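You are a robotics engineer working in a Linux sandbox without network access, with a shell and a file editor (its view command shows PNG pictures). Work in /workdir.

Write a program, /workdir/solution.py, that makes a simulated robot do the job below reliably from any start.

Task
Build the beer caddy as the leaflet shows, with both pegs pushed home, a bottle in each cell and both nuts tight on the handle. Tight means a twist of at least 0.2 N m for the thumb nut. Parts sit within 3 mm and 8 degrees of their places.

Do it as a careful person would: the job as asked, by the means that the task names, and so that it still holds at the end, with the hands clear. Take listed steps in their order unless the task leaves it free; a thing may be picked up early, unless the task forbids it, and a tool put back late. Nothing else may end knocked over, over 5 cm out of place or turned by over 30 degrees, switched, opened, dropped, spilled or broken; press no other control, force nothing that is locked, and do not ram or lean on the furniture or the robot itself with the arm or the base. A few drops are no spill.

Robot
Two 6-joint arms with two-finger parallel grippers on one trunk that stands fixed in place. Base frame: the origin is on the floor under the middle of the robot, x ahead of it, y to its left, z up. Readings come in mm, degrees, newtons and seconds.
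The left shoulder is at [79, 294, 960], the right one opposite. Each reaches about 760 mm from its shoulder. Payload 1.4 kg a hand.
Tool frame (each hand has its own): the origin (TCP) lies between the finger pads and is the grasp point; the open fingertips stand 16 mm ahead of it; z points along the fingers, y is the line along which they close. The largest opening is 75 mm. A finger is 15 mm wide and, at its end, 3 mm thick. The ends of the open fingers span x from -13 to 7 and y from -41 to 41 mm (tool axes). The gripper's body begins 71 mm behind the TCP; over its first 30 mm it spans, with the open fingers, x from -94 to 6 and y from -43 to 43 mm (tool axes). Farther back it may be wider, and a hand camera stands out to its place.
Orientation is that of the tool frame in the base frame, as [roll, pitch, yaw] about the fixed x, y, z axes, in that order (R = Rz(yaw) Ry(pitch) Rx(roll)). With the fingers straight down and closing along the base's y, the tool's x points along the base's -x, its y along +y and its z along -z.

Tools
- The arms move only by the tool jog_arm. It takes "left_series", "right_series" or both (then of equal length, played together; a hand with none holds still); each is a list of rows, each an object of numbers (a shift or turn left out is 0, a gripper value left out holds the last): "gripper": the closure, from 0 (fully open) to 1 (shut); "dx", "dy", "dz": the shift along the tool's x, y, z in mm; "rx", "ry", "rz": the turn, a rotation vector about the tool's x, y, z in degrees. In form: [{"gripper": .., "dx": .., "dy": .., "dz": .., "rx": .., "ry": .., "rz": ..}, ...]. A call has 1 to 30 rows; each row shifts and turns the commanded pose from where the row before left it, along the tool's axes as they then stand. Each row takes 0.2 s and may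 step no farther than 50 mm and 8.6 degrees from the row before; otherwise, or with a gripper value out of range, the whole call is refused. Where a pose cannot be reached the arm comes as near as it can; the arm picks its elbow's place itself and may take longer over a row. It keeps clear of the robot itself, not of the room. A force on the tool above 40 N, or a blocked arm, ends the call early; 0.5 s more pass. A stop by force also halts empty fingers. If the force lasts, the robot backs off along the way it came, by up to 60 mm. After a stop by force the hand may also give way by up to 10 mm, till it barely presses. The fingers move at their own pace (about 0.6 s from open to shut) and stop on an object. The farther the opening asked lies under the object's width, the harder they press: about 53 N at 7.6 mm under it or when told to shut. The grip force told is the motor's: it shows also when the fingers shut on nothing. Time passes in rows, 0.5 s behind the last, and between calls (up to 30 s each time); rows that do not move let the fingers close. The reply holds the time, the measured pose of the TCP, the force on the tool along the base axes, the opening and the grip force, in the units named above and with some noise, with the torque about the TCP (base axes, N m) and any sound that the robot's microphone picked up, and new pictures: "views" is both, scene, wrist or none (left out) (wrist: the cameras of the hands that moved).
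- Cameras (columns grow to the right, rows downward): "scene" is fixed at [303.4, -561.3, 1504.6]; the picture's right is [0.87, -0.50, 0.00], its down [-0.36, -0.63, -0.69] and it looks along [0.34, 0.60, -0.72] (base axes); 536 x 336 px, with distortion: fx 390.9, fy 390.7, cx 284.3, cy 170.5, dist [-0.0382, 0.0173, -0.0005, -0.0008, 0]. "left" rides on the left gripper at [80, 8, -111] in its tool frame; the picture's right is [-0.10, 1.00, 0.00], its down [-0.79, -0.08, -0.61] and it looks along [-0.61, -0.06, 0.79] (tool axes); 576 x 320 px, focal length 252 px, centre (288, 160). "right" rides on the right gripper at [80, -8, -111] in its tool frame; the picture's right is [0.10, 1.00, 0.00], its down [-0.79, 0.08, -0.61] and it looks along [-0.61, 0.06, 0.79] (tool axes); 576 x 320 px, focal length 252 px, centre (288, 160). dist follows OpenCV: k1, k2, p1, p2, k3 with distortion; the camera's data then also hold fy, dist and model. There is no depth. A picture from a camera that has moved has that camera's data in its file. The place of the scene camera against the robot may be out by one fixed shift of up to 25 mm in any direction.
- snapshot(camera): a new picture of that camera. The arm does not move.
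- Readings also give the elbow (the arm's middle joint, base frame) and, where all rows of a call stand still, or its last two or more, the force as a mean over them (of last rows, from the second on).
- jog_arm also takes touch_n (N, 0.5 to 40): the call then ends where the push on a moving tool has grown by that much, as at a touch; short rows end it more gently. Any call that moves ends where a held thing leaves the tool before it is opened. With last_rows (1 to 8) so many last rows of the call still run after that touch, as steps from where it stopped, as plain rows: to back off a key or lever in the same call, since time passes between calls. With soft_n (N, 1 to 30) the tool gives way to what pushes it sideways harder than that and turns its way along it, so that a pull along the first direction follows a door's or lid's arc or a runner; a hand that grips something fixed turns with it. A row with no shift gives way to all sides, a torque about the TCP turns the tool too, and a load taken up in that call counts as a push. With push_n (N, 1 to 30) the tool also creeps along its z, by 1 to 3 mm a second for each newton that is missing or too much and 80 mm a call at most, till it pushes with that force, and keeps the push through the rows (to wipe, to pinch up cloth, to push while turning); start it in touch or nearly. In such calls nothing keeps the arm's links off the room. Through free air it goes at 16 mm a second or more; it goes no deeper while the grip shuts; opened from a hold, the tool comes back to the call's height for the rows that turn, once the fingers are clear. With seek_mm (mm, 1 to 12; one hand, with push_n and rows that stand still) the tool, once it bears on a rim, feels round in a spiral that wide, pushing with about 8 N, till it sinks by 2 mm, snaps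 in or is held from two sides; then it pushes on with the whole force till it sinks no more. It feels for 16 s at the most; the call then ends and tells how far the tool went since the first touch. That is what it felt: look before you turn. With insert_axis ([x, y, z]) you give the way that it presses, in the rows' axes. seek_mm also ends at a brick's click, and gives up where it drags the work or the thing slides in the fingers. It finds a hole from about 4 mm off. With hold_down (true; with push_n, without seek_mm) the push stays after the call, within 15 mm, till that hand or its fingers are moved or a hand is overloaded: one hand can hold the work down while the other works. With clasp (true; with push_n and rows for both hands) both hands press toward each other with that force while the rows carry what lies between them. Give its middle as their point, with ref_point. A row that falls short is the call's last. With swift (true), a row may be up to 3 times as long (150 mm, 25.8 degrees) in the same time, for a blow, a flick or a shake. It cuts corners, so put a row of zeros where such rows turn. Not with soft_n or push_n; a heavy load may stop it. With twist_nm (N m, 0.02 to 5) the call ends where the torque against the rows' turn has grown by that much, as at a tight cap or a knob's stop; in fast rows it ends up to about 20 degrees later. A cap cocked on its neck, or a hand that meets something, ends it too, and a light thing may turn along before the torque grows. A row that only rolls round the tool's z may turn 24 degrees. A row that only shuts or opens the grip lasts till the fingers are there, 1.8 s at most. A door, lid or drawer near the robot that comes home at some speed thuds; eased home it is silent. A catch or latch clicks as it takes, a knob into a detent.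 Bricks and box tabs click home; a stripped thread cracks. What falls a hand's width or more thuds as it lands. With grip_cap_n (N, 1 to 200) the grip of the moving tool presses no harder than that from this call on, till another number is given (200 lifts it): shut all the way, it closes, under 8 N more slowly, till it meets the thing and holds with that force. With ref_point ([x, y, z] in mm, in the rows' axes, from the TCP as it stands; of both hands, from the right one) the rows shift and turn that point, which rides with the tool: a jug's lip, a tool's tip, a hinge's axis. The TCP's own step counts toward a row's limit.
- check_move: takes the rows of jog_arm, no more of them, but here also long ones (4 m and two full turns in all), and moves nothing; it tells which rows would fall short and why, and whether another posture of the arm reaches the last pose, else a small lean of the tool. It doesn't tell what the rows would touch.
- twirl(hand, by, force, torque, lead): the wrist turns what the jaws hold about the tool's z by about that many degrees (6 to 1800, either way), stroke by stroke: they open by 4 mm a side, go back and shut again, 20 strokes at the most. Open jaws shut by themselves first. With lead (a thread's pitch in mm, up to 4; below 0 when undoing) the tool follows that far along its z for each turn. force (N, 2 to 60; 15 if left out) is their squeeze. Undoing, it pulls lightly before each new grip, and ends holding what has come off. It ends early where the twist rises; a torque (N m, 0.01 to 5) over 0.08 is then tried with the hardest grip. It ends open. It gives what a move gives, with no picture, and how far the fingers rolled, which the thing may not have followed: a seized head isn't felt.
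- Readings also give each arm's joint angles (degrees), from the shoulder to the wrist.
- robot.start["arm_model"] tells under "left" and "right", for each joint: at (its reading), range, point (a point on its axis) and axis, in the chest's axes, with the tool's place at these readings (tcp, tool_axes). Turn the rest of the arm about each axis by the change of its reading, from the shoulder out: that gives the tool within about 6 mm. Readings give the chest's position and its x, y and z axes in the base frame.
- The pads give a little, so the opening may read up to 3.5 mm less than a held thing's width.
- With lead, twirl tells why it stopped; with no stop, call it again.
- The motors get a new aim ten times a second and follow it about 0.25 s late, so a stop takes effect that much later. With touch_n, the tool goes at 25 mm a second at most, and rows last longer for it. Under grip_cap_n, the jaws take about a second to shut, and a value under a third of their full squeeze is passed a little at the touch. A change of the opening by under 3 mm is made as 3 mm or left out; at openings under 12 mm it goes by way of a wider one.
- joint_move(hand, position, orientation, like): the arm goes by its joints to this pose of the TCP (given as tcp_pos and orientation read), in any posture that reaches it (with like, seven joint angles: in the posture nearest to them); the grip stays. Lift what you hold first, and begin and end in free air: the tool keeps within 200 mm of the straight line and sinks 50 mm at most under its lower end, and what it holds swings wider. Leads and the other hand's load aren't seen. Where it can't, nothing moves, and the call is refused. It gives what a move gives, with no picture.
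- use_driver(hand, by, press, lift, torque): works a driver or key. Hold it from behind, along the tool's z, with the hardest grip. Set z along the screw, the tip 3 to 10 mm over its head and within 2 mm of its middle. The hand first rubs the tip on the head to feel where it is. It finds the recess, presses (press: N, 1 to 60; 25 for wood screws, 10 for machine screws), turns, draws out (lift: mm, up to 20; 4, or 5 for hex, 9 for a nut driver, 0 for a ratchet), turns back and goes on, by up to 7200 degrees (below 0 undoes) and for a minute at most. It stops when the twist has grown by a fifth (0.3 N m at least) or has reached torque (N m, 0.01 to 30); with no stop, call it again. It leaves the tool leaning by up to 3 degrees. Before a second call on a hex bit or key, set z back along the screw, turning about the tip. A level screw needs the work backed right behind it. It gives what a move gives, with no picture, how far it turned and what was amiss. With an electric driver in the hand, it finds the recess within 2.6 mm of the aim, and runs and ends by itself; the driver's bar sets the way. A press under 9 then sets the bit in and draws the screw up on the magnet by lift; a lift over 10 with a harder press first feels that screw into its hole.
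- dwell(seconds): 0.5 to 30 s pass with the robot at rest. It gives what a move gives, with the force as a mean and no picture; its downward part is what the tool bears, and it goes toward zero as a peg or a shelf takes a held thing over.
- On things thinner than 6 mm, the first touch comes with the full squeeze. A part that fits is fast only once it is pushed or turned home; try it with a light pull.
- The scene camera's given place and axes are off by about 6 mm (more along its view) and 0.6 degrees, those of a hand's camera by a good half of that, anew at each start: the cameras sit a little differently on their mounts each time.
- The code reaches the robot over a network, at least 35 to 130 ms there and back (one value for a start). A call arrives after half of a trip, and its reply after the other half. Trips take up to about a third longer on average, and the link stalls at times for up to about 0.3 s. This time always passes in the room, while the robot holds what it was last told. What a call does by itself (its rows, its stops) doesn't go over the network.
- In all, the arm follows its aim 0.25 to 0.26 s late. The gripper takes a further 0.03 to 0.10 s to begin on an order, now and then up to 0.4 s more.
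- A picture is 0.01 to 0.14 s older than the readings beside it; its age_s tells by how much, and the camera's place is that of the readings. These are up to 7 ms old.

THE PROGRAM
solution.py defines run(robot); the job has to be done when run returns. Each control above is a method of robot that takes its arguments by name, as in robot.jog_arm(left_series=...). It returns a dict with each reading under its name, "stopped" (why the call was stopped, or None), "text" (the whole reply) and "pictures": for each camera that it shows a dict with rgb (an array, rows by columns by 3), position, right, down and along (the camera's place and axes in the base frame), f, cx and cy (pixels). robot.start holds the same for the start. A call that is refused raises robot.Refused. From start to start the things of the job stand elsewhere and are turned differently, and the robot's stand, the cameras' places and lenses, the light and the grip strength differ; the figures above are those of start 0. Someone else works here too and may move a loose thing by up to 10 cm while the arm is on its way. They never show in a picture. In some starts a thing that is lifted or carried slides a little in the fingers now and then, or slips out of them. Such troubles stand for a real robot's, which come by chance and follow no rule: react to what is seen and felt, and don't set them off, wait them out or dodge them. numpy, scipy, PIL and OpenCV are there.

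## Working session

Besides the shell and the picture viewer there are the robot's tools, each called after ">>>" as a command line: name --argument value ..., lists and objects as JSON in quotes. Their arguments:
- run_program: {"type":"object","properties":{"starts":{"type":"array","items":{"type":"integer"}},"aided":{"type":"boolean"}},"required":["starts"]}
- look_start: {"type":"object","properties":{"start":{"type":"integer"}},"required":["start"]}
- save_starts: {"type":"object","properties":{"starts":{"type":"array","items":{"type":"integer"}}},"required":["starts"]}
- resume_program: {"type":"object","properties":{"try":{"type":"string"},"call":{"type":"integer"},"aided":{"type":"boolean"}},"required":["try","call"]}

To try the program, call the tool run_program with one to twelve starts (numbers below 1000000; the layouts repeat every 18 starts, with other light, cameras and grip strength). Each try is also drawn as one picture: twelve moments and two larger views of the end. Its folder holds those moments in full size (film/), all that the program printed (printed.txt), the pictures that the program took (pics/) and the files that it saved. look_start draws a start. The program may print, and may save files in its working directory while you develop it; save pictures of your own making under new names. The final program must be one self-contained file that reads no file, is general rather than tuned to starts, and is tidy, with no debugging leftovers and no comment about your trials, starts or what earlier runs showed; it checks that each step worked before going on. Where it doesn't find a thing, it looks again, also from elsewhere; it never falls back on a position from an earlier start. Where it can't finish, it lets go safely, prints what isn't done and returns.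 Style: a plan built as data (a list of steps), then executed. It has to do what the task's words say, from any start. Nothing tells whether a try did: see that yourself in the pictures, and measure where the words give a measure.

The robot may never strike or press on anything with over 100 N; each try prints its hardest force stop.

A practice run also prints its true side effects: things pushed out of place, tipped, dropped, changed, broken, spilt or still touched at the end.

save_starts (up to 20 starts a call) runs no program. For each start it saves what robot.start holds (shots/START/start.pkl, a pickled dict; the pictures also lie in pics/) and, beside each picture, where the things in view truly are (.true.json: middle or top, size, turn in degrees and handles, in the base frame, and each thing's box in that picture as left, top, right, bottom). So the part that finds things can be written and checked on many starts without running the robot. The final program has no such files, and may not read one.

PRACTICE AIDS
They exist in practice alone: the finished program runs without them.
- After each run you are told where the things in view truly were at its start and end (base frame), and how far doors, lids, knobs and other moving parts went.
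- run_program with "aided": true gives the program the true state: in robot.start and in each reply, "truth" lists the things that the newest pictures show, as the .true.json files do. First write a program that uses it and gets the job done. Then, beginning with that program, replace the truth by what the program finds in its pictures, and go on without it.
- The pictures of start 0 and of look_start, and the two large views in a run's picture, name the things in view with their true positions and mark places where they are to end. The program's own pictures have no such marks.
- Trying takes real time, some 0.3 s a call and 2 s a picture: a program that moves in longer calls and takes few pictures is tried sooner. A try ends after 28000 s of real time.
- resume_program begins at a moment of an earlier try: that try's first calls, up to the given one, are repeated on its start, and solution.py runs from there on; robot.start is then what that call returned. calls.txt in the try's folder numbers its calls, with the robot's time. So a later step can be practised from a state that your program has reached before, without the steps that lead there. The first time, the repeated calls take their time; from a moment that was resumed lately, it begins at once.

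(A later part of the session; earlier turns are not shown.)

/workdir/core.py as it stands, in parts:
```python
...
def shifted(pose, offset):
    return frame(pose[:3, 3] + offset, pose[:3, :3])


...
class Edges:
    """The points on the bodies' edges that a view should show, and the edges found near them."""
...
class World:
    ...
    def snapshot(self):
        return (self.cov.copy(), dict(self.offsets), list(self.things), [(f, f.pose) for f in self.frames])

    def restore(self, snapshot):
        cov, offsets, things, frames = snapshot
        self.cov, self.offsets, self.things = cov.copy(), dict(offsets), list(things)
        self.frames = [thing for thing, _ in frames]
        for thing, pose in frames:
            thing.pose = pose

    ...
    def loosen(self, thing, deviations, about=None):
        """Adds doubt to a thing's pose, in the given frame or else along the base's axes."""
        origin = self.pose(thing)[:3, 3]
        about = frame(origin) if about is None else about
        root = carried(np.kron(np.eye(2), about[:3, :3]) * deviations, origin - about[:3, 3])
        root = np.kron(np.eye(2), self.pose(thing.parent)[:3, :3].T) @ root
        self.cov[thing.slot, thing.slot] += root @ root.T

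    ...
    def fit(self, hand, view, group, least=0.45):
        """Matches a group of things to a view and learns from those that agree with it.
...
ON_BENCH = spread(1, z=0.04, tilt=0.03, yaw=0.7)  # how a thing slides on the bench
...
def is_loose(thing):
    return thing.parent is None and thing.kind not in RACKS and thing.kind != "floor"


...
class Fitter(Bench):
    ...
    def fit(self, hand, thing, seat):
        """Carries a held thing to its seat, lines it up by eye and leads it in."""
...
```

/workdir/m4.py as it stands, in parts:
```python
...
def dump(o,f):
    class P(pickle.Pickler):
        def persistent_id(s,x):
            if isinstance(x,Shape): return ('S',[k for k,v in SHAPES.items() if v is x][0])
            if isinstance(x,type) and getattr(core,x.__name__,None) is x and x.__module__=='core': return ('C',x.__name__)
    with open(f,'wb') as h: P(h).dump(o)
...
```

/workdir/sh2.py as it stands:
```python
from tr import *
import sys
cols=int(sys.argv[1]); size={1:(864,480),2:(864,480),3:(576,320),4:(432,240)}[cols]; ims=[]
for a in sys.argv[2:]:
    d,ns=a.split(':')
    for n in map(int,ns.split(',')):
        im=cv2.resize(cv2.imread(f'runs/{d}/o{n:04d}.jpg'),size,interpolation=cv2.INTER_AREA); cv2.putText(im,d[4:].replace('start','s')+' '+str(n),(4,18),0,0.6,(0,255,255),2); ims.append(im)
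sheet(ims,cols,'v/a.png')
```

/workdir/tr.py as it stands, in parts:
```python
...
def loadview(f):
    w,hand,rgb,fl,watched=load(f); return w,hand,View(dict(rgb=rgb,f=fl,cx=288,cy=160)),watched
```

```bash
cd /workdir && cat src/p5_finding.py
```

```text
# ---------------------------------------------------------------- finding and following things

# What is looked for: its colour, how many there are, the turns to try, and its members as
# (kind, x, y, z, yaw). The parts that stand in racks are looked for together with their racks.
Sought = namedtuple("Sought", "material count yaws members")
SOUGHT = [
    Sought(GREEN, 1, range(-9, 10, 3), [
        ("slat rack", 0, 0, 0, 0), ("slat", -52, 0, 4, -90), ("slat", 0, 0, 4, -90),
        ("forked divider", 52, 0, 4, -90), ("board rack", 183, 20, 0, 0),
        ("end board", 183, -12, 4, 90), ("end board", 183, 52, 4, -90)]),
    Sought(PALE, 1, range(0, 180, 9), [("floor", 0, 0, 0, 0)]),
    Sought(BROWN, 1, range(-15, 16, 5), [("divider stand", 0, 0, 0, 0), ("notched divider", 0, 0, 4, 0)]),
    Sought(BRASS, 4, [0], [("bottle", 0, 0, 0, 0)]),
    Sought(BROWN, 1, range(0, 180, 6), [("handle", 0, 0, 0, 0)]),
    Sought(BROWN, 2, range(0, 360, 15), [("peg", 0, 0, 9, 0)]),
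    Sought(BRASS, 2, [0], [("nut", 0, 0, 0, 0)]),
]
RACKS = ("slat rack", "board rack", "divider stand")
WORKTOP = np.array([(-112.0, -660.0), (385.0, 225.0)])  # corners, from the slat rack's middle
AHEAD = flat(390, 290, BENCH_Z)  # until that rack is found: puts the worktop squarely before the robot
ON_BENCH = spread(1, z=0.04, tilt=0.03, yaw=0.7)  # how a thing slides on the bench
SLID = np.array([1.5, 0.02, 1.5, 0.05, 2.0, 0.05])  # how it slides between the fingers, along the tool's axes


def soft(values, width):
    return 0.5 + 0.5 * np.tanh(values / (2 * width))


def colour_maps(view, free):
    """For each material, how well each pixel's colour suits it, judged against the grey bench."""
    logs = np.log(cv2.GaussianBlur(view.rgb.astype(np.float32), (0, 0), 0.8) + 8)
    hues = np.stack([logs[..., 0] - logs[..., 2], logs[..., 1] - logs[..., 0]], axis=2)
    grey = free & (np.abs(hues[..., 0] - 0.07) < 0.2) & (np.abs(hues[..., 1] + 0.03) < 0.1)
    warm, green = np.moveaxis(hues - (np.median(hues[grey], axis=0) if grey.any() else 0), 2, 0)
    red, wood = -green - 0.39 * warm, soft(warm - 0.2, 0.04)
    glare = soft(logs[..., :2].min(2) - 5.42, 0.03) * soft(warm - 0.02, 0.02)
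    greens = cv2.morphologyEx(soft(green - 0.09, 0.02), cv2.MORPH_CLOSE, np.ones((7, 7)))
    return {GREEN: greens,
            PALE: np.maximum(glare, wood * soft(0.03 - red, 0.012) * soft(0.75 - warm, 0.05)),
            BROWN: soft(warm - 0.36, 0.06) * soft(red + 0.003, 0.012),
            BRASS: np.maximum(glare, wood * soft(-0.04 - red, 0.015))}


def template(sought, random):
    """Points inside the pieces of the sought colour, and a fence of points round them."""
    pieces = [apply(flat(*place), piece.corners) for kind, *place in sought.members
              for piece in SHAPES[kind].solids if piece.material == sought.material]
    inside = np.vstack([random.dirichlet(np.full(len(corners), 1.5 / len(corners)), 48 // len(pieces)) @ corners
                        for corners in pieces])
    corners = np.vstack(pieces)
    swollen = (corners[:, None, :2] + ring(6.0, 8)).reshape(-1, 2)
    hull = swollen[ConvexHull(swollen).vertices]
    hull = np.vstack([hull, hull[:1]])
    run = np.r_[0, np.cumsum(np.linalg.norm(np.diff(hull, axis=0), axis=1))]
    fence = np.c_[tuple(np.interp(np.arange(24) * run[-1] / 24, run, column) for column in hull.T)]
    return np.vstack([inside, lift(fence, 2, corners[:, 2].min()), lift(fence, 2, corners[:, 2].max())])


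def colour_guesses(world, view, camera, sought, colour, hits):
    """Poses on the bench at which the sought thing's colour fills its outline, with scores, best first."""
    points = template(sought, world.random)
    inside = points[:-48]
    middle = inside[np.linalg.norm(inside - inside.mean(0), axis=1).argmin()]
    known = (hits.owner >= 0) & (hits.material == sought.material)
    rows, columns = np.nonzero((colour > 0.6) & ~known)
    rays = view.rays(np.c_[columns, rows]) @ camera[:3, :3].T
    rays = rays[rays[:, 2] < -0.1]
    places = camera[:2, 3] + rays[:, :2] * (BENCH_Z + middle[2] - camera[2, 3]) / rays[:, 2:]
    low, high = ((170, -480), (870, 520)) if world.bench is None else world.bench[:2, 3] + WORKTOP
    places = np.unique(np.round(places[((places > low) & (places < high)).all(1)] / 3) * 3, axis=0)
    places = world.random.permutation(places)[:30000 // max(len(sought.yaws), 10)]
    to_camera = inv(camera).astype(np.float32)

    def score(places, yaw):
        local = (points - [*middle[:2], 0]) @ (to_camera[:3, :3] @ rot("z", yaw)).T
        seen = (apply(to_camera, lift(places, 2, BENCH_Z))[:, None] + local).astype(np.float32)
        pixels = view.project(seen)
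        column, row = np.moveaxis(np.clip(np.rint(pixels), 0, view.size - 1).astype(int), 2, 0)
        hidden = ~view.holds(pixels, 0) | known[row, column]
        hidden |= (hits.owner[row, column] >= 0) & (hits.depth[row, column] < seen[..., 2])
        values = colour[row, column]
        filled = np.where(hidden, 0.3, values)[:, :-48].mean(1)
        fence = np.where(hidden, 0.2, values)[:, -48:].reshape(len(places), 2, 24).min(1).mean(1)
        return filled - 1.5 * fence

    if not len(places):
        return
    scores = np.array([score(places, yaw) for yaw in sought.yaws])
    while scores.max() > 0.4:
        turn, best = np.unravel_index(scores.argmax(), scores.shape)
        near = places[best] + world.random.normal(size=(150, 2)) * 3
        yaws = [sought.yaws[turn] + step for step in ((-6, -3, 0, 3, 6) if len(sought.yaws) > 1 else (0,))]
        fine = np.array([score(near, yaw) for yaw in yaws])
        step, nearest = np.unravel_index(fine.argmax(), fine.shape)
        yield flat(*near[nearest], BENCH_Z, yaws[step]) @ frame((-middle[0], -middle[1], 0)), fine.max()
        alike = np.abs(wrap(np.array(sought.yaws) - sought.yaws[turn], 180)) < 40
        scores[np.ix_(alike, np.linalg.norm(places - places[best], axis=1) < 30)] = 0


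def try_guess(world, hand, view, sought, pose, colour_score):
    """Keeps a guess if the picture shows the edges of such a thing there."""
    before = world.snapshot()
    (kind, *place), *others = sought.members
    group = [world.add(kind, pose @ flat(*place), EXACT)]
    camera, errors = world.locate(world.camera[hand])
    ray = pose[:3, 3] - camera[:3, 3]
    errors = carried(errors, ray)
    errors[:3] -= np.outer(ray / ray[2], errors[2])
    errors[3:5] = 0
    world.tie(group[0], errors)
    world.loosen(group[0], ON_BENCH * [6, 6, 1, 1, 1, 0 if len(sought.yaws) == 1 else 7])
    for kind, *place in others:
        doubt = spread(3, z=0.04, tilt=0.03, yaw=0.5) if kind in RACKS else spread(1, tilt=0.4, yaw=0.4)
        group.append(world.add(kind, flat(*place), doubt, group[0]))
    scores = np.array([(0, 0), *world.fit(hand, view, group).values()])
    there = world.pose(group[0])[:2, 3]
    crowded = any(thing.parent is None and thing not in group and norm(thing.pose[:2, 3] - there) < 20
                  for thing in world.things)
    agreement, outline = scores.T
    if (crowded or outline.sum() < 5 or (agreement[outline > 25] < 0.4).any()
            or np.average(agreement, weights=outline) < 0.76 - 0.25 * colour_score):
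        world.restore(before)
        return False
    if group[0].kind == "slat rack":
        world.bench = world.pose(group[0])
    return True


def missing(world):
    return [sought for sought in SOUGHT if len(world.all(sought.members[-1][0])) < sought.count]


def find_missing(world, hand, view):
    """Looks through a view for all that has not been found yet or has been lost."""
    hits = None
    for sought in missing(world):
        for _ in range(sought.count):
            camera = world.pose(world.camera[hand])
            if hits is None:
                grid = np.mgrid[1:view.size[1]:3, 1:view.size[0]:3]
                coarse = cast(view, camera, world.bodies(hand)[1], grid[::-1].reshape(2, -1).T.astype(float))
                fine = np.ix_(np.arange(view.size[1]) // 3, np.arange(view.size[0]) // 3)
                hits = Hits(*(column.reshape(grid[0].shape)[fine] for column in coarse[:3]), None, None)
                colours = colour_maps(view, hits.material == GREY)
            guesses = colour_guesses(world, view, camera, sought, colours[sought.material], hits)
            if not any(try_guess(world, hand, view, sought, *guess) for guess in itertools.islice(guesses, 4)):
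                break
            hits = None
            if sought not in missing(world):
                break


def is_loose(thing):
    return thing.parent is None and thing.kind not in RACKS and thing.kind != "floor"


def members(world, root):
    return [root] + [thing for thing in world.things if thing.parent is root]


def root_of(world, thing):
    """The thing on the bench, or in a hand, that carries this one."""
    return root_of(world, thing.parent) if thing.parent in world.things else thing


def mean_score(scores, things):
    """The mean agreement of some things, and the amount of their outline."""
    agreement, outline = np.array([(0, 1e-6)] + [scores[thing] for thing in things if thing in scores]).T
    return np.average(agreement, weights=outline), outline.sum()


def unsettle(world, root, mm):
    """Allows that a thing has slid by so much, on the bench or between the fingers."""
    if root.parent is None:
        world.loosen(root, ON_BENCH * [mm, mm, 1, 1, 1, mm])
    else:
        world.loosen(root, SLID * mm / 2, world.pose(root.parent))


def fit_widely(world, hand, view, group):
    """Fits a group; what agrees badly is tried again with more doubt, and the better fit is kept."""
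    before, families = world.snapshot(), {}
    for thing in group:
        families.setdefault(root_of(world, thing), []).append(thing)
    scores = world.fit(hand, view, group)
    for mm in (4, 12):
        poor = [root for root, family in families.items()
                for agreement, outline in [mean_score(scores, family)] if agreement < 0.58 and outline > 8]
        if not poor:
            break
        best, doubted = world.snapshot(), sum((families[root] for root in poor), [])
        world.restore(before)
        world.loosen(world.flex[hand], FLEX * mm / 6)
        for root in poor:
            unsettle(world, root, mm)
        wider = world.fit(hand, view, group)
        if (mean_score(wider, doubted)[0] > max(mean_score(scores, doubted)[0] + 0.1, 0.5)
                and mean_score(wider, group)[0] > mean_score(scores, group)[0]):
            scores = wider
        else:
            world.restore(best)
    return scores


def absorb(world, hand, view, watched=()):
    """Learns what a view shows; gives the agreement and the outline seen for each thing in it."""
    if world.held(hand) is None:
        world.fit(hand, view, world.fingers[hand], 0.6)
    steady = [thing for thing in world.things if thing not in watched and not is_loose(thing)]
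    scores = fit_widely(world, hand, view, steady) if steady else {}
    for thing in list(watched) + [thing for thing in world.things if is_loose(thing) and thing not in watched]:
        scores.update(fit_widely(world, hand, view, [thing]))
    for root in [thing for thing in world.things if thing.parent is None]:
        family = members(world, root)
        agreement, outline = mean_score(scores, family)
        if agreement > 0.5:
            root.misses = 0
        elif agreement < 0.33 and outline > 6:
            root.misses += 2 if agreement < 0.15 and outline > 40 else 1
        as_found = any([kind for kind, *_ in sought.members] == [thing.kind for thing in family] for sought in SOUGHT)
        if root.misses >= 2 and as_found:
            world.things = [thing for thing in world.things if thing not in family]
    find_missing(world, hand, view)
    world.bench = world.pose(world.all("slat rack")[0]) if world.all("slat rack") else None
    return scores
```

```bash
cd /workdir && OMP_NUM_THREADS=1 python sh2.py 2 028_start3:127,236,242 028_start8:207 028_start5:46,54
```

```text
(no output)
```

View /workdir/v/a.png

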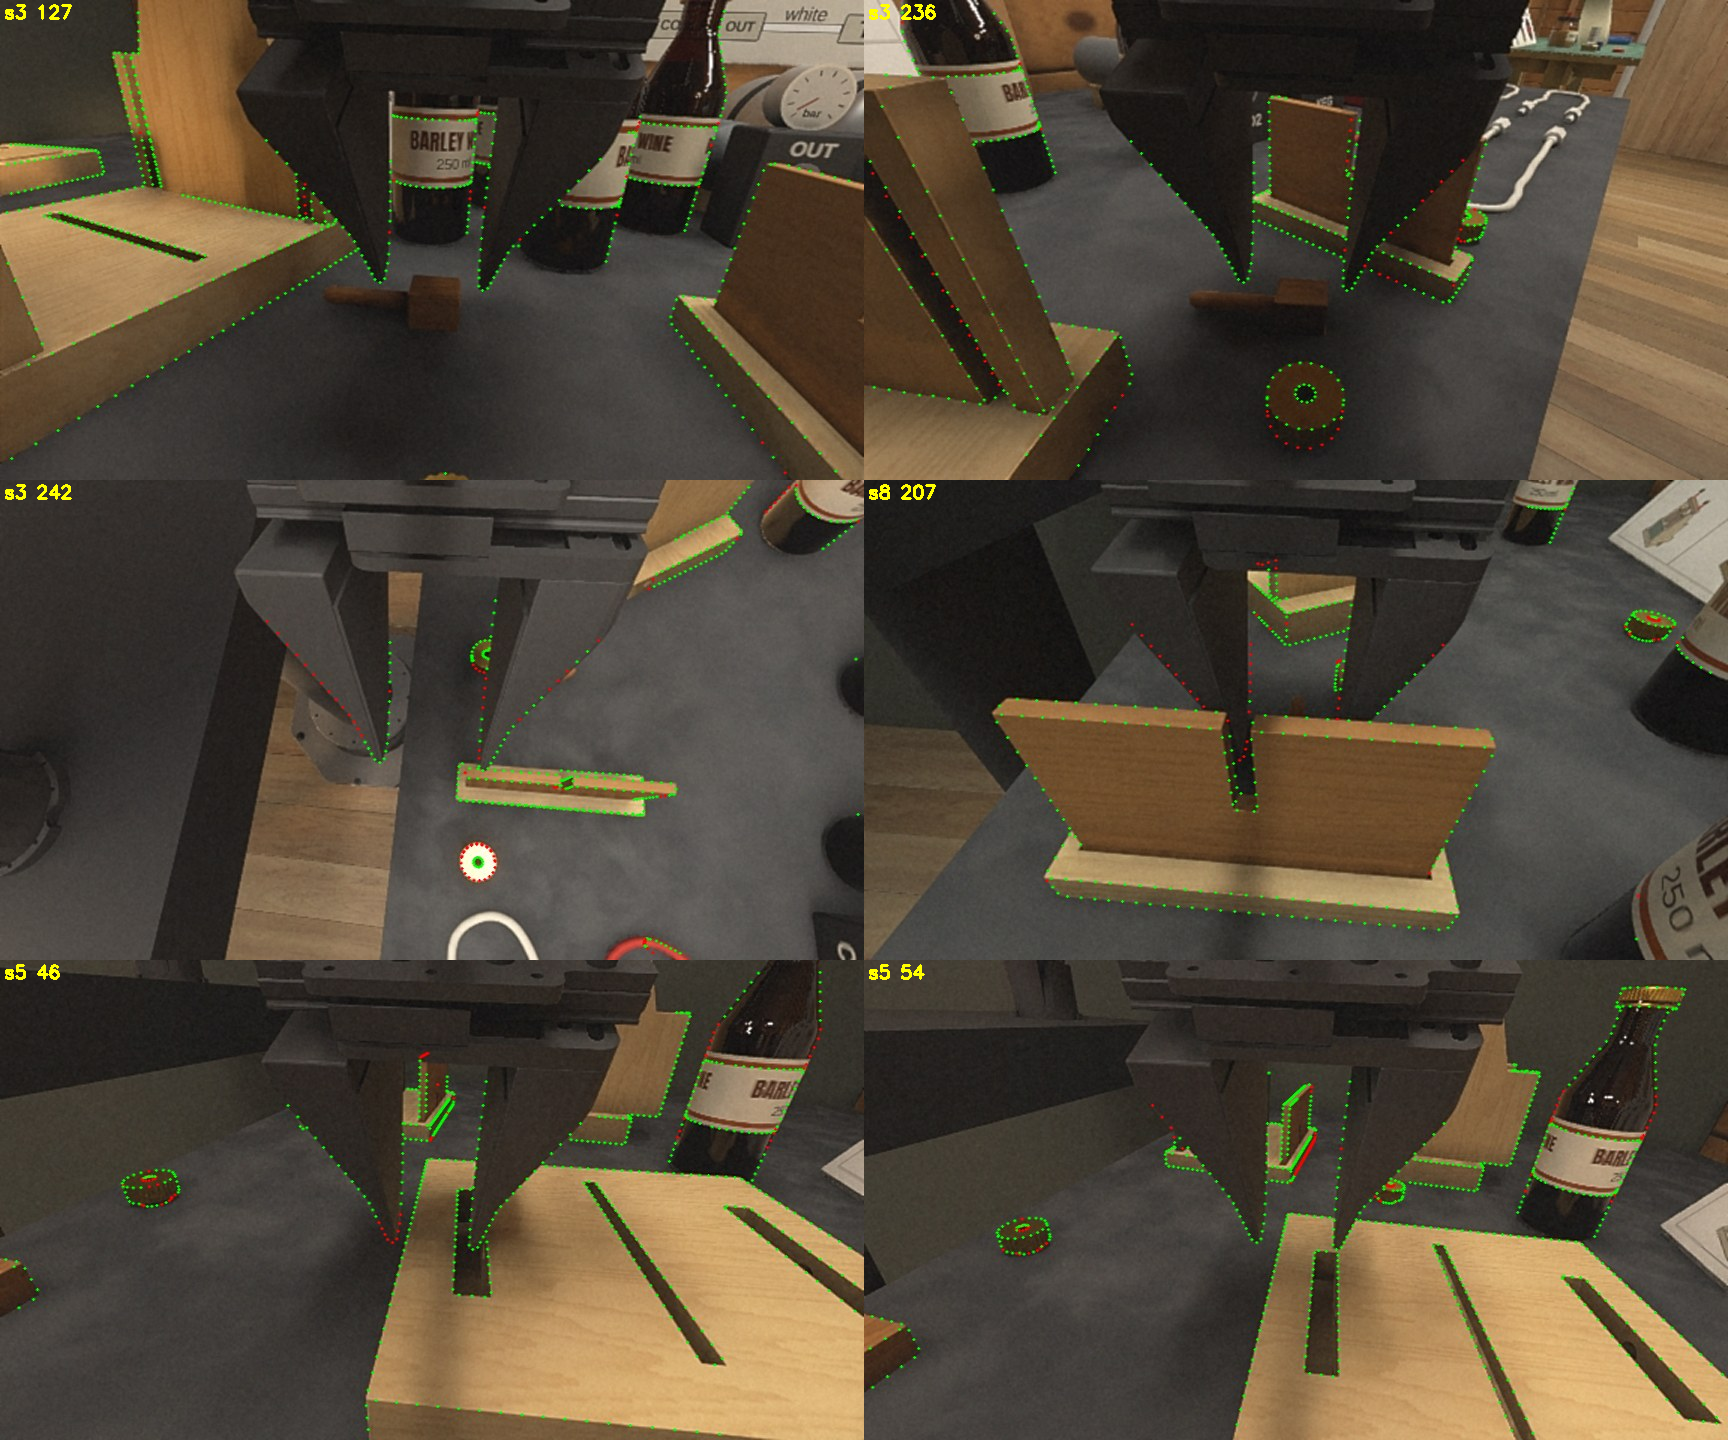

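```bash
cd /workdir && cat src/p3_sight.py
```

```text
# ---------------------------------------------------------------- matching edges in a picture

class View:
    """A hand camera's picture with its lens data."""

    def __init__(self, picture):
        self.rgb = np.asarray(picture["rgb"])
        self.light = cv2.GaussianBlur((self.rgb.astype(np.float32) / 255) ** 2.2, (0, 0), 0.5)
        self.f = float(picture["f"])
        self.centre = np.array([picture["cx"] - 0.5, picture["cy"] - 0.5])
        self.size = np.array(self.rgb.shape[1::-1])

    def project(self, points):
        return self.centre + self.f * points[..., :2] / np.maximum(points[..., 2:], 1.0)

    def rays(self, pixels):
        plane = (np.asarray(pixels, float) - self.centre) / self.f
        return np.concatenate([plane, np.ones(plane.shape[:-1] + (1,))], axis=-1)

    def holds(self, pixels, border=3):
        return ((pixels >= border) & (pixels <= self.size - 1 - border)).all(-1)


Hits = namedtuple("Hits", "depth owner material normal offset")


def cast(view, camera, bodies, pixels):
    """What the rays through these pixels meet first among the (shape, pose) bodies."""
    rays = view.rays(pixels)
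    count = len(rays)
    fall = rays @ camera[2, :3]
    depth = np.where(fall < -0.05, (BENCH_Z - 3 - camera[2, 3]) / np.minimum(fall, -0.05), 1e5)
    owner, material = np.full(count, -1), np.where(depth < 700, GREY, UNKNOWN)
    normal, offset = np.zeros((count, 3)), np.zeros(count)
    to_camera = inv(camera)
    for number, (shape, pose) in enumerate(bodies):
        pose = to_camera @ pose
        near = within(view, apply(pose, shape.corners), pixels, np.arange(count))
        for piece in shape.solids if len(near) else ():
            some = within(view, apply(pose, piece.corners), pixels, near)
            if not len(some):
                continue
            normals = piece.normals @ pose[:3, :3].T
            offsets = piece.offsets + normals @ pose[:3, 3]
            rate = rays[some] @ normals.T
            cross = offsets / np.where(np.abs(rate) < 1e-9, 1e-9, rate)
            entries = np.where(rate < 0, cross, -1e9)
            face = entries.argmax(1)
            entry = entries[np.arange(len(some)), face]
            met = (entry < np.where(rate >= 0, cross, 1e9).min(1)) & (entry > 5) & (entry < depth[some])
            some, face = some[met], face[met]
            depth[some], owner[some], material[some] = entry[met], number, piece.material
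            normal[some], offset[some] = normals[face], offsets[face]
    return Hits(depth, owner, material, normal, offset)


def within(view, corners, pixels, chosen):
    """Those of the chosen pixels that fall into the box round some corners' images."""
    if corners[:, 2].max() < 5:
        return chosen[:0]
    if corners[:, 2].min() < 5:
        return chosen
    image = view.project(corners)
    low, high, some = image.min(0), image.max(0), pixels[chosen]
    return chosen[(some[:, 0] >= low[0]) & (some[:, 0] <= high[0]) & (some[:, 1] >= low[1]) & (some[:, 1] <= high[1])]


class Edges:
    """The points on the bodies' edges that a view should show, and the edges found near them."""

    STEP = 0.5

    def __init__(self, view, camera, bodies, wanted):
        self.view = view
        parts = [(np.zeros((0, 3)), np.zeros((0, 3)), np.zeros(0, int), np.zeros(0, int))]
        for number in wanted:
            shape, pose = bodies[number]
            pose = inv(camera) @ pose
            points, tangents, labels = shape.edge_points(inv(pose)[:3, 3])
            parts.append((apply(pose, points), tangents @ pose[:3, :3].T, labels, np.full(len(labels), number)))
        points, tangents, self.label, self.body = (np.concatenate(column) for column in zip(*parts))
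        self.pixel = view.project(points)
        along = view.project(points + tangents) - self.pixel
        self.across = unit(along)[:, ::-1] * [1, -1]
        self.depth, self.point = points[:, 2], apply(camera, points)
        pull = np.c_[self.across, -(self.across * points[:, :2]).sum(1) / np.maximum(self.depth, 1)]
        self.pull = pull @ camera[:3, :3].T * (view.f / np.maximum(self.depth, 1))[:, None]
        spacing = np.array([shape.spacing for shape, _ in bodies])[self.body]
        self.length = np.minimum(np.linalg.norm(along, axis=1) * spacing, 6.0)
        self.keep((self.depth > 30) & view.holds(self.pixel) & (self.length > 0.7))
        self.sort_out(camera, bodies)

    def keep(self, chosen):
        for name, value in vars(self).items():
            if isinstance(value, np.ndarray):
                setattr(self, name, value[chosen])

    def sort_out(self, camera, bodies):
        """Drops hidden points, and notes which materials meet at the others."""
        steps = np.array([-3.0, -0.9, 0.0, 0.9, 3.0])
        pixels = self.pixel[:, None] + steps[:, None] * self.across[:, None]
        hits = cast(self.view, camera, bodies, pixels.reshape(-1, 2))
        depth, owner, material, normal, offset = (
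            column.reshape(len(pixels), 5, *column.shape[1:]) for column in hits)

        def alike(a, b):
            facing = (normal[:, a] * normal[:, b]).sum(1)
            level = (facing > 0.999) & (np.abs(offset[:, a] - offset[:, b]) < 1)
            curved = (facing > 0.8) & (facing <= 0.999) & (owner[:, a] == owner[:, b])
            return (material[:, a] == material[:, b]) & (level | curved | (owner[:, [a, b]] < 0).all(1))

        foreign = (owner != self.body[:, None]) & (depth < self.depth[:, None] - 8)
        shown = (depth[:, 2] > self.depth - 1.5) & ~foreign.any(1) & ~alike(1, 3)
        shown &= (owner[:, [1, 3]] == self.body[:, None]).any(1)
        self.sides = material[:, [1, 3]]
        self.outer = self.sides[:, 0] != self.sides[:, 1]
        crowded = ~(alike(0, 1) & alike(3, 4))
        contrast = (material[:, 0] != material[:, 1]) | (material[:, 3] != material[:, 4])
        shown &= self.outer | ~contrast
        self.weight = self.length / 5 * np.where(self.outer, 1.0, 0.5) * np.where(crowded, 0.4, 1.0)
        self.weight *= np.where(self.point[:, 2] < BENCH_Z + 2.5, 0.3, 1.0)  # edges on the bench lie in shadow
        self.keep(shown)

    def measure(self, reach):
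        """Finds the colour steps across each point, as far out as reach (pixels)."""
        steps = np.arange(-reach - 3, reach + 3.01, self.STEP)
        along = self.across[:, ::-1] * [-1, 1]
        line = self.pixel[:, None] + steps[:, None] * self.across[:, None]
        colour = sum(cv2.remap(self.view.light, (line + t * along[:, None]).astype(np.float32), None,
                               cv2.INTER_LINEAR, borderMode=cv2.BORDER_REPLICATE)
                     for t in (-1.8, -0.6, 0.6, 1.8)) / 4
        slope = np.linalg.norm(colour[:, 2:] - colour[:, :-2], axis=2)[:, 4:-4]
        before, middle, after = slope[:, :-2], slope[:, 1:-1], slope[:, 2:]
        peak = (middle > before) & (middle >= after)
        fine = 0.5 * (before - after) / np.minimum(before - 2 * middle + after, -1e-9)
        self.place = steps[6:-6] + self.STEP * np.clip(fine, -0.5, 0.5)
        logs = np.log(colour + 0.006) / 2.2
        change = logs[:, 10:-2] - logs[:, 2:-10]
        hue = np.stack([change[..., 0] - change[..., 2], change[..., 1] - change[..., 0]], axis=2)
        due = HUES[self.sides[:, 1]] - HUES[self.sides[:, 0]]
        size = (due ** 2).sum(1)
        share = (hue * due[:, None]).sum(2) / np.maximum(size, 0.01)[:, None]
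        known = ((size > 0.15) & (self.sides != UNKNOWN).all(1) & (self.sides != HOLE).all(1))[:, None]
        darker = (np.isin(self.sides, (HOLE, ROBOT, GLASS)).astype(float) @ [1, -1])[:, None] * change.mean(2)
        paler = ((self.sides == PALE).astype(float) @ [-1, 1])[:, None] * change.mean(2) * (self.sides == GREY).any(1)[:, None]
        fits = np.maximum(share / 0.25, np.maximum(darker, paler) / 0.6)
        fits = np.where(known, np.clip(fits, 0.05, 1), np.where(darker < 0, 0.15, 1))
        strength = middle / (colour[:, 6:-6].mean(2) + 0.025) / 2.2
        self.merit = peak * fits * strength ** 2 / (strength ** 2 + 0.07 ** 2)
        self.merit *= (middle / np.maximum(cv2.dilate(middle, np.ones((1, 11))), 1e-9)) ** 0.35
        self.merit *= self.view.holds(line[:, 6:-6], 1)

    def nearest(self, chosen, expected, width):
        """For the chosen points: the likeliest step near the expected place, and its worth."""
        worth = self.merit[chosen] * np.exp(-0.5 * ((self.place[chosen] - expected[:, None]) / width) ** 2)
        best = (np.arange(len(worth)), worth.argmax(1))
        return self.place[chosen][best], worth[best]

    def field(self, chosen, width):
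        """The best step's worth for each place across the chosen points."""
        merit = self.merit[chosen]
        field = merit.copy()
        for k in range(1, min(int(5 * width) + 1, merit.shape[1])):
            fade = np.exp(-0.5 * (k * self.STEP / width) ** 2)
            field[:, k:] = np.maximum(field[:, k:], fade * merit[:, :-k])
            field[:, :-k] = np.maximum(field[:, :-k], fade * merit[:, k:])
        return np.pad(field, ((0, 0), (1, 1))).astype(np.float32)

    def search(self, chosen, start, effect, random):
        """The best-fitting error, in standard deviations; effect gives its pixels per point."""
        if len(chosen) > 350:
            some = random.choice(len(chosen), 350, replace=False)
            chosen, start, effect = chosen[some], start[some], effect[some]
        _, sizes, ways = np.linalg.svd(effect / np.sqrt(len(chosen)), full_matrices=False)
        ways, sizes = ways[sizes > 0.3], sizes[sizes > 0.3]
        if not len(sizes) or sizes[0] < 0.8:
            return np.zeros(effect.shape[1])
        moves = (ways @ effect.T / self.STEP).astype(np.float32)
        weight = self.weight[chosen].astype(np.float32)
        scale = min(weight.sum(), 40.0) / weight.sum()
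        tries = random.normal(size=(4000, len(sizes))) * random.uniform(0.4, 1.6, (4000, 1))
        widths = [w for w in (6.0, 4.0, 2.8, 2.0, 1.4, 1.0, 0.8) if w <= max(0.5 * sizes[0], 1.4)]
        for width in widths:
            field = self.field(chosen, width)
            middle = (start / self.STEP + field.shape[1] / 2).astype(np.float32)
            for _ in range(2):
                index = np.clip(tries.astype(np.float32) @ moves + middle, 0, field.shape[1] - 1).astype(int)
                score = scale * (field[np.arange(len(chosen)), index] @ weight) - 0.25 * (tries ** 2).sum(1)
                best = tries[np.argsort(-score)[:30]]
                jitter = np.minimum(0.6 * width / sizes, 0.6) * random.uniform(0.1, 1, (900, 1))
                tries = np.vstack([best, np.repeat(best, 30, 0) + jitter * random.normal(size=(900, len(sizes)))])
        return best[0] @ ways

    def settle(self, chosen, start, effect, error, widths=(1.6, 1.2, 0.9, 0.7, 0.7)):
        """Refines an error by least squares; also gives each point's weight."""
        _, line = np.unique(self.body[chosen] * 1000 + self.label[chosen], return_inverse=True)
        for width in widths:
            found, worth = self.nearest(chosen, start + effect @ error, width)
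            weight = self.weight[chosen] * worth
            weight = weight / (0.12 + 0.03 * np.bincount(line, weight)[line])
            weighted = effect.T * weight
            error = np.linalg.solve(np.eye(len(error)) + weighted @ effect, weighted @ (found - start))
        return error, weight

    def agreement(self, chosen, expected):
        """The share of the chosen points' outline that the picture shows where it is expected."""
        weight = self.weight[chosen] * np.where(self.outer[chosen], 1.0, 0.3)
        width = np.where((self.sides[chosen] == BRASS).any(1, keepdims=True), 1.5, 0.9)  # brass glares
        return float(self.nearest(chosen, expected, width)[1] @ weight / max(weight.sum(), 1e-6))
```

```bash
cd /workdir && cat src/p4_world.py
```

```text
# ---------------------------------------------------------------- what is known, and how well

FLEX = np.array([1.3, 1.3, 1.3, 0.25, 0.25, 0.25])
EXACT = np.zeros(6)


def spread(x, y=None, z=0.1, tilt=0.1, yaw=0.1):
    return np.array([x, x if y is None else y, z, tilt, tilt, yaw])


def carried(jacobian, lever):
    """The errors of a frame's origin, taken to a point that is fixed to the frame."""
    return np.vstack([jacobian[:3] + np.radians(np.cross(jacobian[3:].T, lever)).T, jacobian[3:]])


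def camera_mount(hand):
    place = np.array([80.0, 8.0 * side_of(hand), -111.5])
    along = unit([0, 0, -7.9] - place)
    right = unit(np.cross(along, UP))
    return frame(place, np.c_[right, np.cross(along, right), along])


class Thing:
    """A body or frame; its pose is kept relative to its parent (a thing, a hand's name or None)."""

    def __init__(self, kind, pose, parent, slot):
        self.kind, self.pose, self.parent, self.slot = kind, pose, parent, slot
        self.misses = 0
        self.seat = None

    @property
    def shape(self):
        return SHAPES[self.kind]


class World:
    """A Kalman filter over the arms' hidden errors and the poses of all things."""

    def __init__(self):
        self.cov = np.zeros((0, 0))
        self.random = np.random.default_rng(1)
        self.frames, self.things = [], []
        self.bench = None
        self.joints, self.opening, self.offsets, self.offset_slot = {}, {}, {}, {}
        self.flex, self.tool, self.camera, self.fingers = {}, {}, {}, {}
        for hand in HANDS:
            self.offsets[hand], self.offset_slot[hand] = np.zeros(6), self.grow([1.2, 1.5, 1.5, 2, 2, 2])
            self.flex[hand] = self.frame("flex", frame(), hand, FLEX)
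            self.tool[hand] = self.frame("tool", frame(), self.flex[hand], spread(2.5, z=2.5, tilt=1.5, yaw=1.5))
            self.camera[hand] = self.frame("camera", camera_mount(hand), self.tool[hand],
                                           spread(2.8, z=3.2, tilt=0.35, yaw=0.35))
            self.fingers[hand] = [self.frame(kind, frame(), self.tool[hand], spread(0.1, 0.25))
                                  for kind in ("finger +", "finger -")]

    def grow(self, deviations):
        self.cov = np.pad(self.cov, (0, 6))
        self.cov[-6:, -6:] = np.diag(np.square(deviations))
        return slice(len(self.cov) - 6, len(self.cov))

    def frame(self, kind, pose, parent, deviations):
        self.frames.append(Thing(kind, pose, parent, self.grow(deviations)))
        return self.frames[-1]

    def add(self, kind, pose, deviations, parent=None):
        self.things.append(self.frame(kind, pose, parent, deviations))
        return self.things[-1]

    def all(self, kind):
        return [thing for thing in self.things if thing.kind == kind]

    def held(self, hand):
        return next((thing for thing in self.things if thing.parent is self.tool[hand]), None)

    def snapshot(self):
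        return (self.cov.copy(), dict(self.offsets), list(self.things), [(f, f.pose) for f in self.frames])

    def restore(self, snapshot):
        cov, offsets, things, frames = snapshot
        self.cov, self.offsets, self.things = cov.copy(), dict(offsets), list(things)
        self.frames = [thing for thing, _ in frames]
        for thing, pose in frames:
            thing.pose = pose

    def pose(self, thing):
        if thing is None:
            return frame()
        if thing in HANDS:
            return tool_at(thing, self.joints[thing] + self.offsets[thing])
        return self.pose(thing.parent) @ thing.pose

    def locate(self, thing):
        """A thing's pose in the base frame, and how the state's errors shift and turn it."""
        jacobian = np.zeros((6, len(self.cov)))
        if thing is None:
            return frame(), jacobian
        if thing in HANDS:
            tool, places, axes = chain(thing, self.joints[thing] + self.offsets[thing])
            jacobian[:, self.offset_slot[thing]] = np.c_[np.radians(np.cross(axes, tool[:3, 3] - places)), axes].T
            return tool, jacobian
        parent, jacobian = self.locate(thing.parent)
        jacobian = carried(jacobian, parent[:3, :3] @ thing.pose[:3, 3])
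        jacobian[:3, thing.slot.start:thing.slot.start + 3] += parent[:3, :3]
        jacobian[3:, thing.slot.start + 3:thing.slot.stop] += parent[:3, :3]
        return parent @ thing.pose, jacobian

    def relative(self, thing, base):
        """How the state's errors move a thing against another one, along the base frame's axes."""
        (pose, own), (there, common) = self.locate(thing), self.locate(base)
        return own - carried(common, pose[:3, 3] - there[:3, 3])

    def doubt(self, thing, base, point):
        """Covariance of a thing's shift at a point, and of its turn, against another thing."""
        jacobian = carried(self.relative(thing, base), point - self.pose(thing)[:3, 3])
        return jacobian @ self.cov @ jacobian.T

    def correct(self, error):
        for hand in HANDS:
            self.offsets[hand] = self.offsets[hand] + error[self.offset_slot[hand]]
        for thing in self.frames:
            step = error[thing.slot]
            thing.pose = frame(thing.pose[:3, 3] + step[:3], from_rotvec(step[3:]) @ thing.pose[:3, :3])

    def loosen(self, thing, deviations, about=None):
        """Adds doubt to a thing's pose, in the given frame or else along the base's axes."""
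        origin = self.pose(thing)[:3, 3]
        about = frame(origin) if about is None else about
        root = carried(np.kron(np.eye(2), about[:3, :3]) * deviations, origin - about[:3, 3])
        root = np.kron(np.eye(2), self.pose(thing.parent)[:3, :3].T) @ root
        self.cov[thing.slot, thing.slot] += root @ root.T

    def tie(self, thing, jacobian):
        """Makes a thing's error follow from the state's errors as the jacobian tells."""
        rows = jacobian @ self.cov
        self.cov[thing.slot], self.cov[:, thing.slot] = rows, rows.T
        self.cov[thing.slot, thing.slot] = rows @ jacobian.T

    def attach(self, thing, parent):
        """From now on the thing moves with this parent."""
        jacobian, there = self.relative(thing, parent), self.pose(parent)
        thing.pose, thing.parent = inv(there) @ self.pose(thing), parent
        self.tie(thing, np.kron(np.eye(2), there[:3, :3].T) @ jacobian)

    def put(self, thing, parent, pose, deviations):
        """Forgets what was known of a thing; its doubt is given along the parent's axes."""
        thing.pose, thing.parent, thing.misses = pose, parent, 0
        self.cov[thing.slot], self.cov[:, thing.slot] = 0, 0
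        self.cov[thing.slot, thing.slot] = np.diag(np.square(deviations))

    def read(self, reply):
        """Takes in the arms' readings; the further an arm went, the less is known of its flex."""
        for hand in HANDS:
            turn = Rotation.from_euler("xyz", reply[hand + "_orientation"], degrees=True).as_matrix()
            joints = joints_for(hand, frame(reply[hand + "_tcp_pos"], turn))
            kept = np.exp(-norm(joints - self.joints.get(hand, joints)) / 90)
            self.joints[hand], self.opening[hand] = joints, reply[hand + "_gripper_width"]
            flex = self.flex[hand]
            flex.pose = between(frame(), flex.pose, kept)
            self.cov[flex.slot] *= kept
            self.cov[:, flex.slot] *= kept
            self.cov[flex.slot, flex.slot] += np.diag((1 - kept ** 2) * FLEX ** 2)
            for finger, way in zip(self.fingers[hand], (1, -1)):
                finger.pose = frame((0, way * self.opening[hand] / 2, 0))

    def tool_for(self, hand, joints):
        """Where the tool truly is when the joints read so."""
        return tool_at(hand, joints + self.offsets[hand]) @ self.flex[hand].pose @ self.tool[hand].pose

    def joints_to(self, hand, tool):
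        return joints_for(hand, tool @ inv(self.flex[hand].pose @ self.tool[hand].pose)) - self.offsets[hand]

    def arm_bodies(self, hand, joints, opening):
        """An arm as (shape, pose) bodies: two fingers, the hand, its camera and the links."""
        tool = self.tool_for(hand, joints)
        bodies = [(shape, tool @ pose) for shape, pose in gripper_bodies(hand, opening)]
        _, places, axes = chain(hand, joints + self.offsets[hand])
        return bodies + [(SHAPES[kind], link_frame(start, end, axes[1]))
                         for start, end, kind in zip(places[1:4], places[2:5], ("link", "link", "wrist"))]

    def bodies(self, viewer):
        """All that a hand's camera may see, as things and as (shape, pose) bodies."""
        things = self.things + self.fingers["left"] + self.fingers["right"]
        bodies = [(thing.shape, self.pose(thing)) for thing in things]
        bodies.append((SHAPES[viewer + " hand"], self.pose(self.tool[viewer])))
        hand = other(viewer)
        return things, bodies + self.arm_bodies(hand, self.joints[hand], self.opening[hand])[2:]

    def fit(self, hand, view, group, least=0.45):
        """Matches a group of things to a view and learns from those that agree with it.

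        Gives, for each thing in view, the agreement and the amount of outline that it rests on."""
        relative = np.vstack([self.relative(thing, self.camera[hand]) for thing in group])
        values, ways = np.linalg.eigh(relative @ self.cov @ relative.T)
        ways, sizes = ways[:, values > 1e-5], np.sqrt(values[values > 1e-5])
        gain, root = self.cov @ relative.T @ (ways / sizes), (ways * sizes).reshape(len(group), 6, -1)
        before, error = self.snapshot(), np.zeros(len(sizes))
        for turn in range(3):
            things, bodies = self.bodies(hand)
            numbers = [things.index(thing) for thing in group]
            edges = Edges(view, self.pose(self.camera[hand]), bodies, numbers)
            if edges.weight.sum() < 2:
                self.restore(before)
                return {}
            effect = np.zeros((len(edges.body), len(sizes)))
            for number, block in zip(numbers, root):
                own = edges.body == number
                lever = edges.point[own] - bodies[number][1][:3, 3]
                effect[own] = np.c_[edges.pull[own], np.radians(np.cross(lever, edges.pull[own]))] @ block
            chosen, start = np.arange(len(effect)), -effect @ error
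            reach = np.clip(3 * np.percentile(np.linalg.norm(effect, axis=1), 85), 4, 45)
            edges.measure(int(reach if turn == 0 else min(reach, 7)))
            if turn == 0:
                error = edges.search(chosen, start, effect, self.random)
            error, _ = edges.settle(chosen, start, effect, error)
            expected = start + effect @ error
            self.restore(before)
            if np.percentile(np.abs(expected), 90) < 1.5 or turn == 2:
                break
            self.correct(gain @ error)
        scores, trusted = {}, np.zeros(len(effect), bool)
        for thing, number in zip(group, numbers):
            own = edges.body == number
            if edges.weight[own].sum() >= 2:
                scores[thing] = edges.agreement(own, expected[own]), float(edges.weight[own].sum())
                trusted |= own & (scores[thing][0] >= least)
        if trusted.any():
            effect = effect[trusted]
            error, weight = edges.settle(chosen[trusted], start[trusted], effect, error, (0.9, 0.7))
            left = np.linalg.inv(np.eye(len(error)) + (effect.T * weight) @ effect)
            self.correct(gain @ error)
            self.cov -= gain @ (np.eye(len(error)) - left) @ gain.T
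            self.cov = (self.cov + self.cov.T) / 2
        return scores
```

```bash
cd /workdir && cat > u4.py <<'E'
from tr import *
import core,sys,inspect,textwrap,random
src=textwrap.dedent(inspect.getsource(core.Edges.measure))
def variant(c,t):
    ns={}; exec(src.replace('+ 0.025)','+ %g)'%c).replace('0.07 ** 2','%g ** 2'%t),vars(core),ns); return ns['measure']
V={k:variant(*k) for k in [(0.025,0.07),(0.012,0.07),(0.006,0.07),(0.012,0.05)]}
fs=[f for s in range(1,9) for f in sorted(glob.glob(f'runs/028_start{s}/w*.pkl'))[:110]]
random.seed(1); random.shuffle(fs); R=[]
for f in fs[:330]:
    w,hand,view,watched=loadview(f)
    if w.bench is None: continue
    steady=[t for t in w.things if not is_loose(t)]
    w.fit(hand,view,steady); snap=w.snapshot()
    for t in w.things:
        if not is_loose(t) or t.kind not in('peg','nut','handle'): continue
        row=[]
        for k,m in V.items():
            core.Edges.measure=m; w.restore(snap)
            a,o=w.fit(hand,view,[t]).get(t,(0,0))
            if o<8: break
            w.restore(snap); ang=random.Random(f).uniform(0,6.28); t.pose=shifted(t.pose,45*np.array([np.cos(ang),np.sin(ang),0])); w.loosen(t,ON_BENCH*[7,7,1,1,1,10])
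            b,p=w.fit(hand,view,[t]).get(t,(np.nan,0)); row+=[a,b if p>8 else np.nan]
        else: R.append((t.kind,f,o,row))
        w.restore(snap); core.Edges.measure=V[0.025,0.07]
pickle.dump(R,open('v/u4.pkl','wb'))
for kind in('peg','nut','handle'):
    A=np.array([r[3] for r in R if r[0]==kind]); print(kind,len(A))
    for i,k in enumerate(V): print('  ',k,'true',np.percentile(A[:,2*i],[2,5,10,25,50]),'false',np.nanpercentile(A[:,2*i+1],[50,75,90,95,98]))
E
time OMP_NUM_THREADS=1 python u4.py
```

```text
peg 160
   (0.025, 0.07) true [0.28 0.4  0.49 0.58 0.65] false [0.08 0.19 0.26 0.32 0.41]
   (0.012, 0.07) true [0.38 0.46 0.56 0.63 0.68] false [0.09 0.19 0.27 0.33 0.43]
   (0.006, 0.07) true [0.41 0.5  0.58 0.64 0.7 ] false [0.1  0.2  0.27 0.34 0.43]
   (0.012, 0.05) true [0.43 0.51 0.59 0.65 0.71] false [0.1  0.2  0.28 0.35 0.45]
nut 170
   (0.025, 0.07) true [0.32 0.42 0.57 0.69 0.79] false [0.04 0.1  0.16 0.18 0.24]
   (0.012, 0.07) true [0.32 0.47 0.61 0.73 0.81] false [0.05 0.11 0.17 0.22 0.26]
   (0.006, 0.07) true [0.32 0.47 0.62 0.75 0.83] false [0.06 0.12 0.18 0.22 0.26]
   (0.012, 0.05) true [0.32 0.49 0.65 0.77 0.84] false [0.07 0.14 0.19 0.23 0.27]
handle 124
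   (0.025, 0.07) true [0.69 0.73 0.79 0.84 0.88] false [0.17 0.48 0.57 0.66 0.72]
   (0.012, 0.07) true [0.71 0.76 0.81 0.87 0.89] false [0.19 0.51 0.6  0.68 0.74]
   (0.006, 0.07) true [0.71 0.78 0.82 0.87 0.91] false [0.19 0.5  0.6  0.68 0.75]
   (0.012, 0.05) true [0.74 0.8  0.84 0.88 0.92] false [0.24 0.55 0.64 0.7  0.76]
real	1m0.462s
user	0m59.421s
sys	0m0.237s
```

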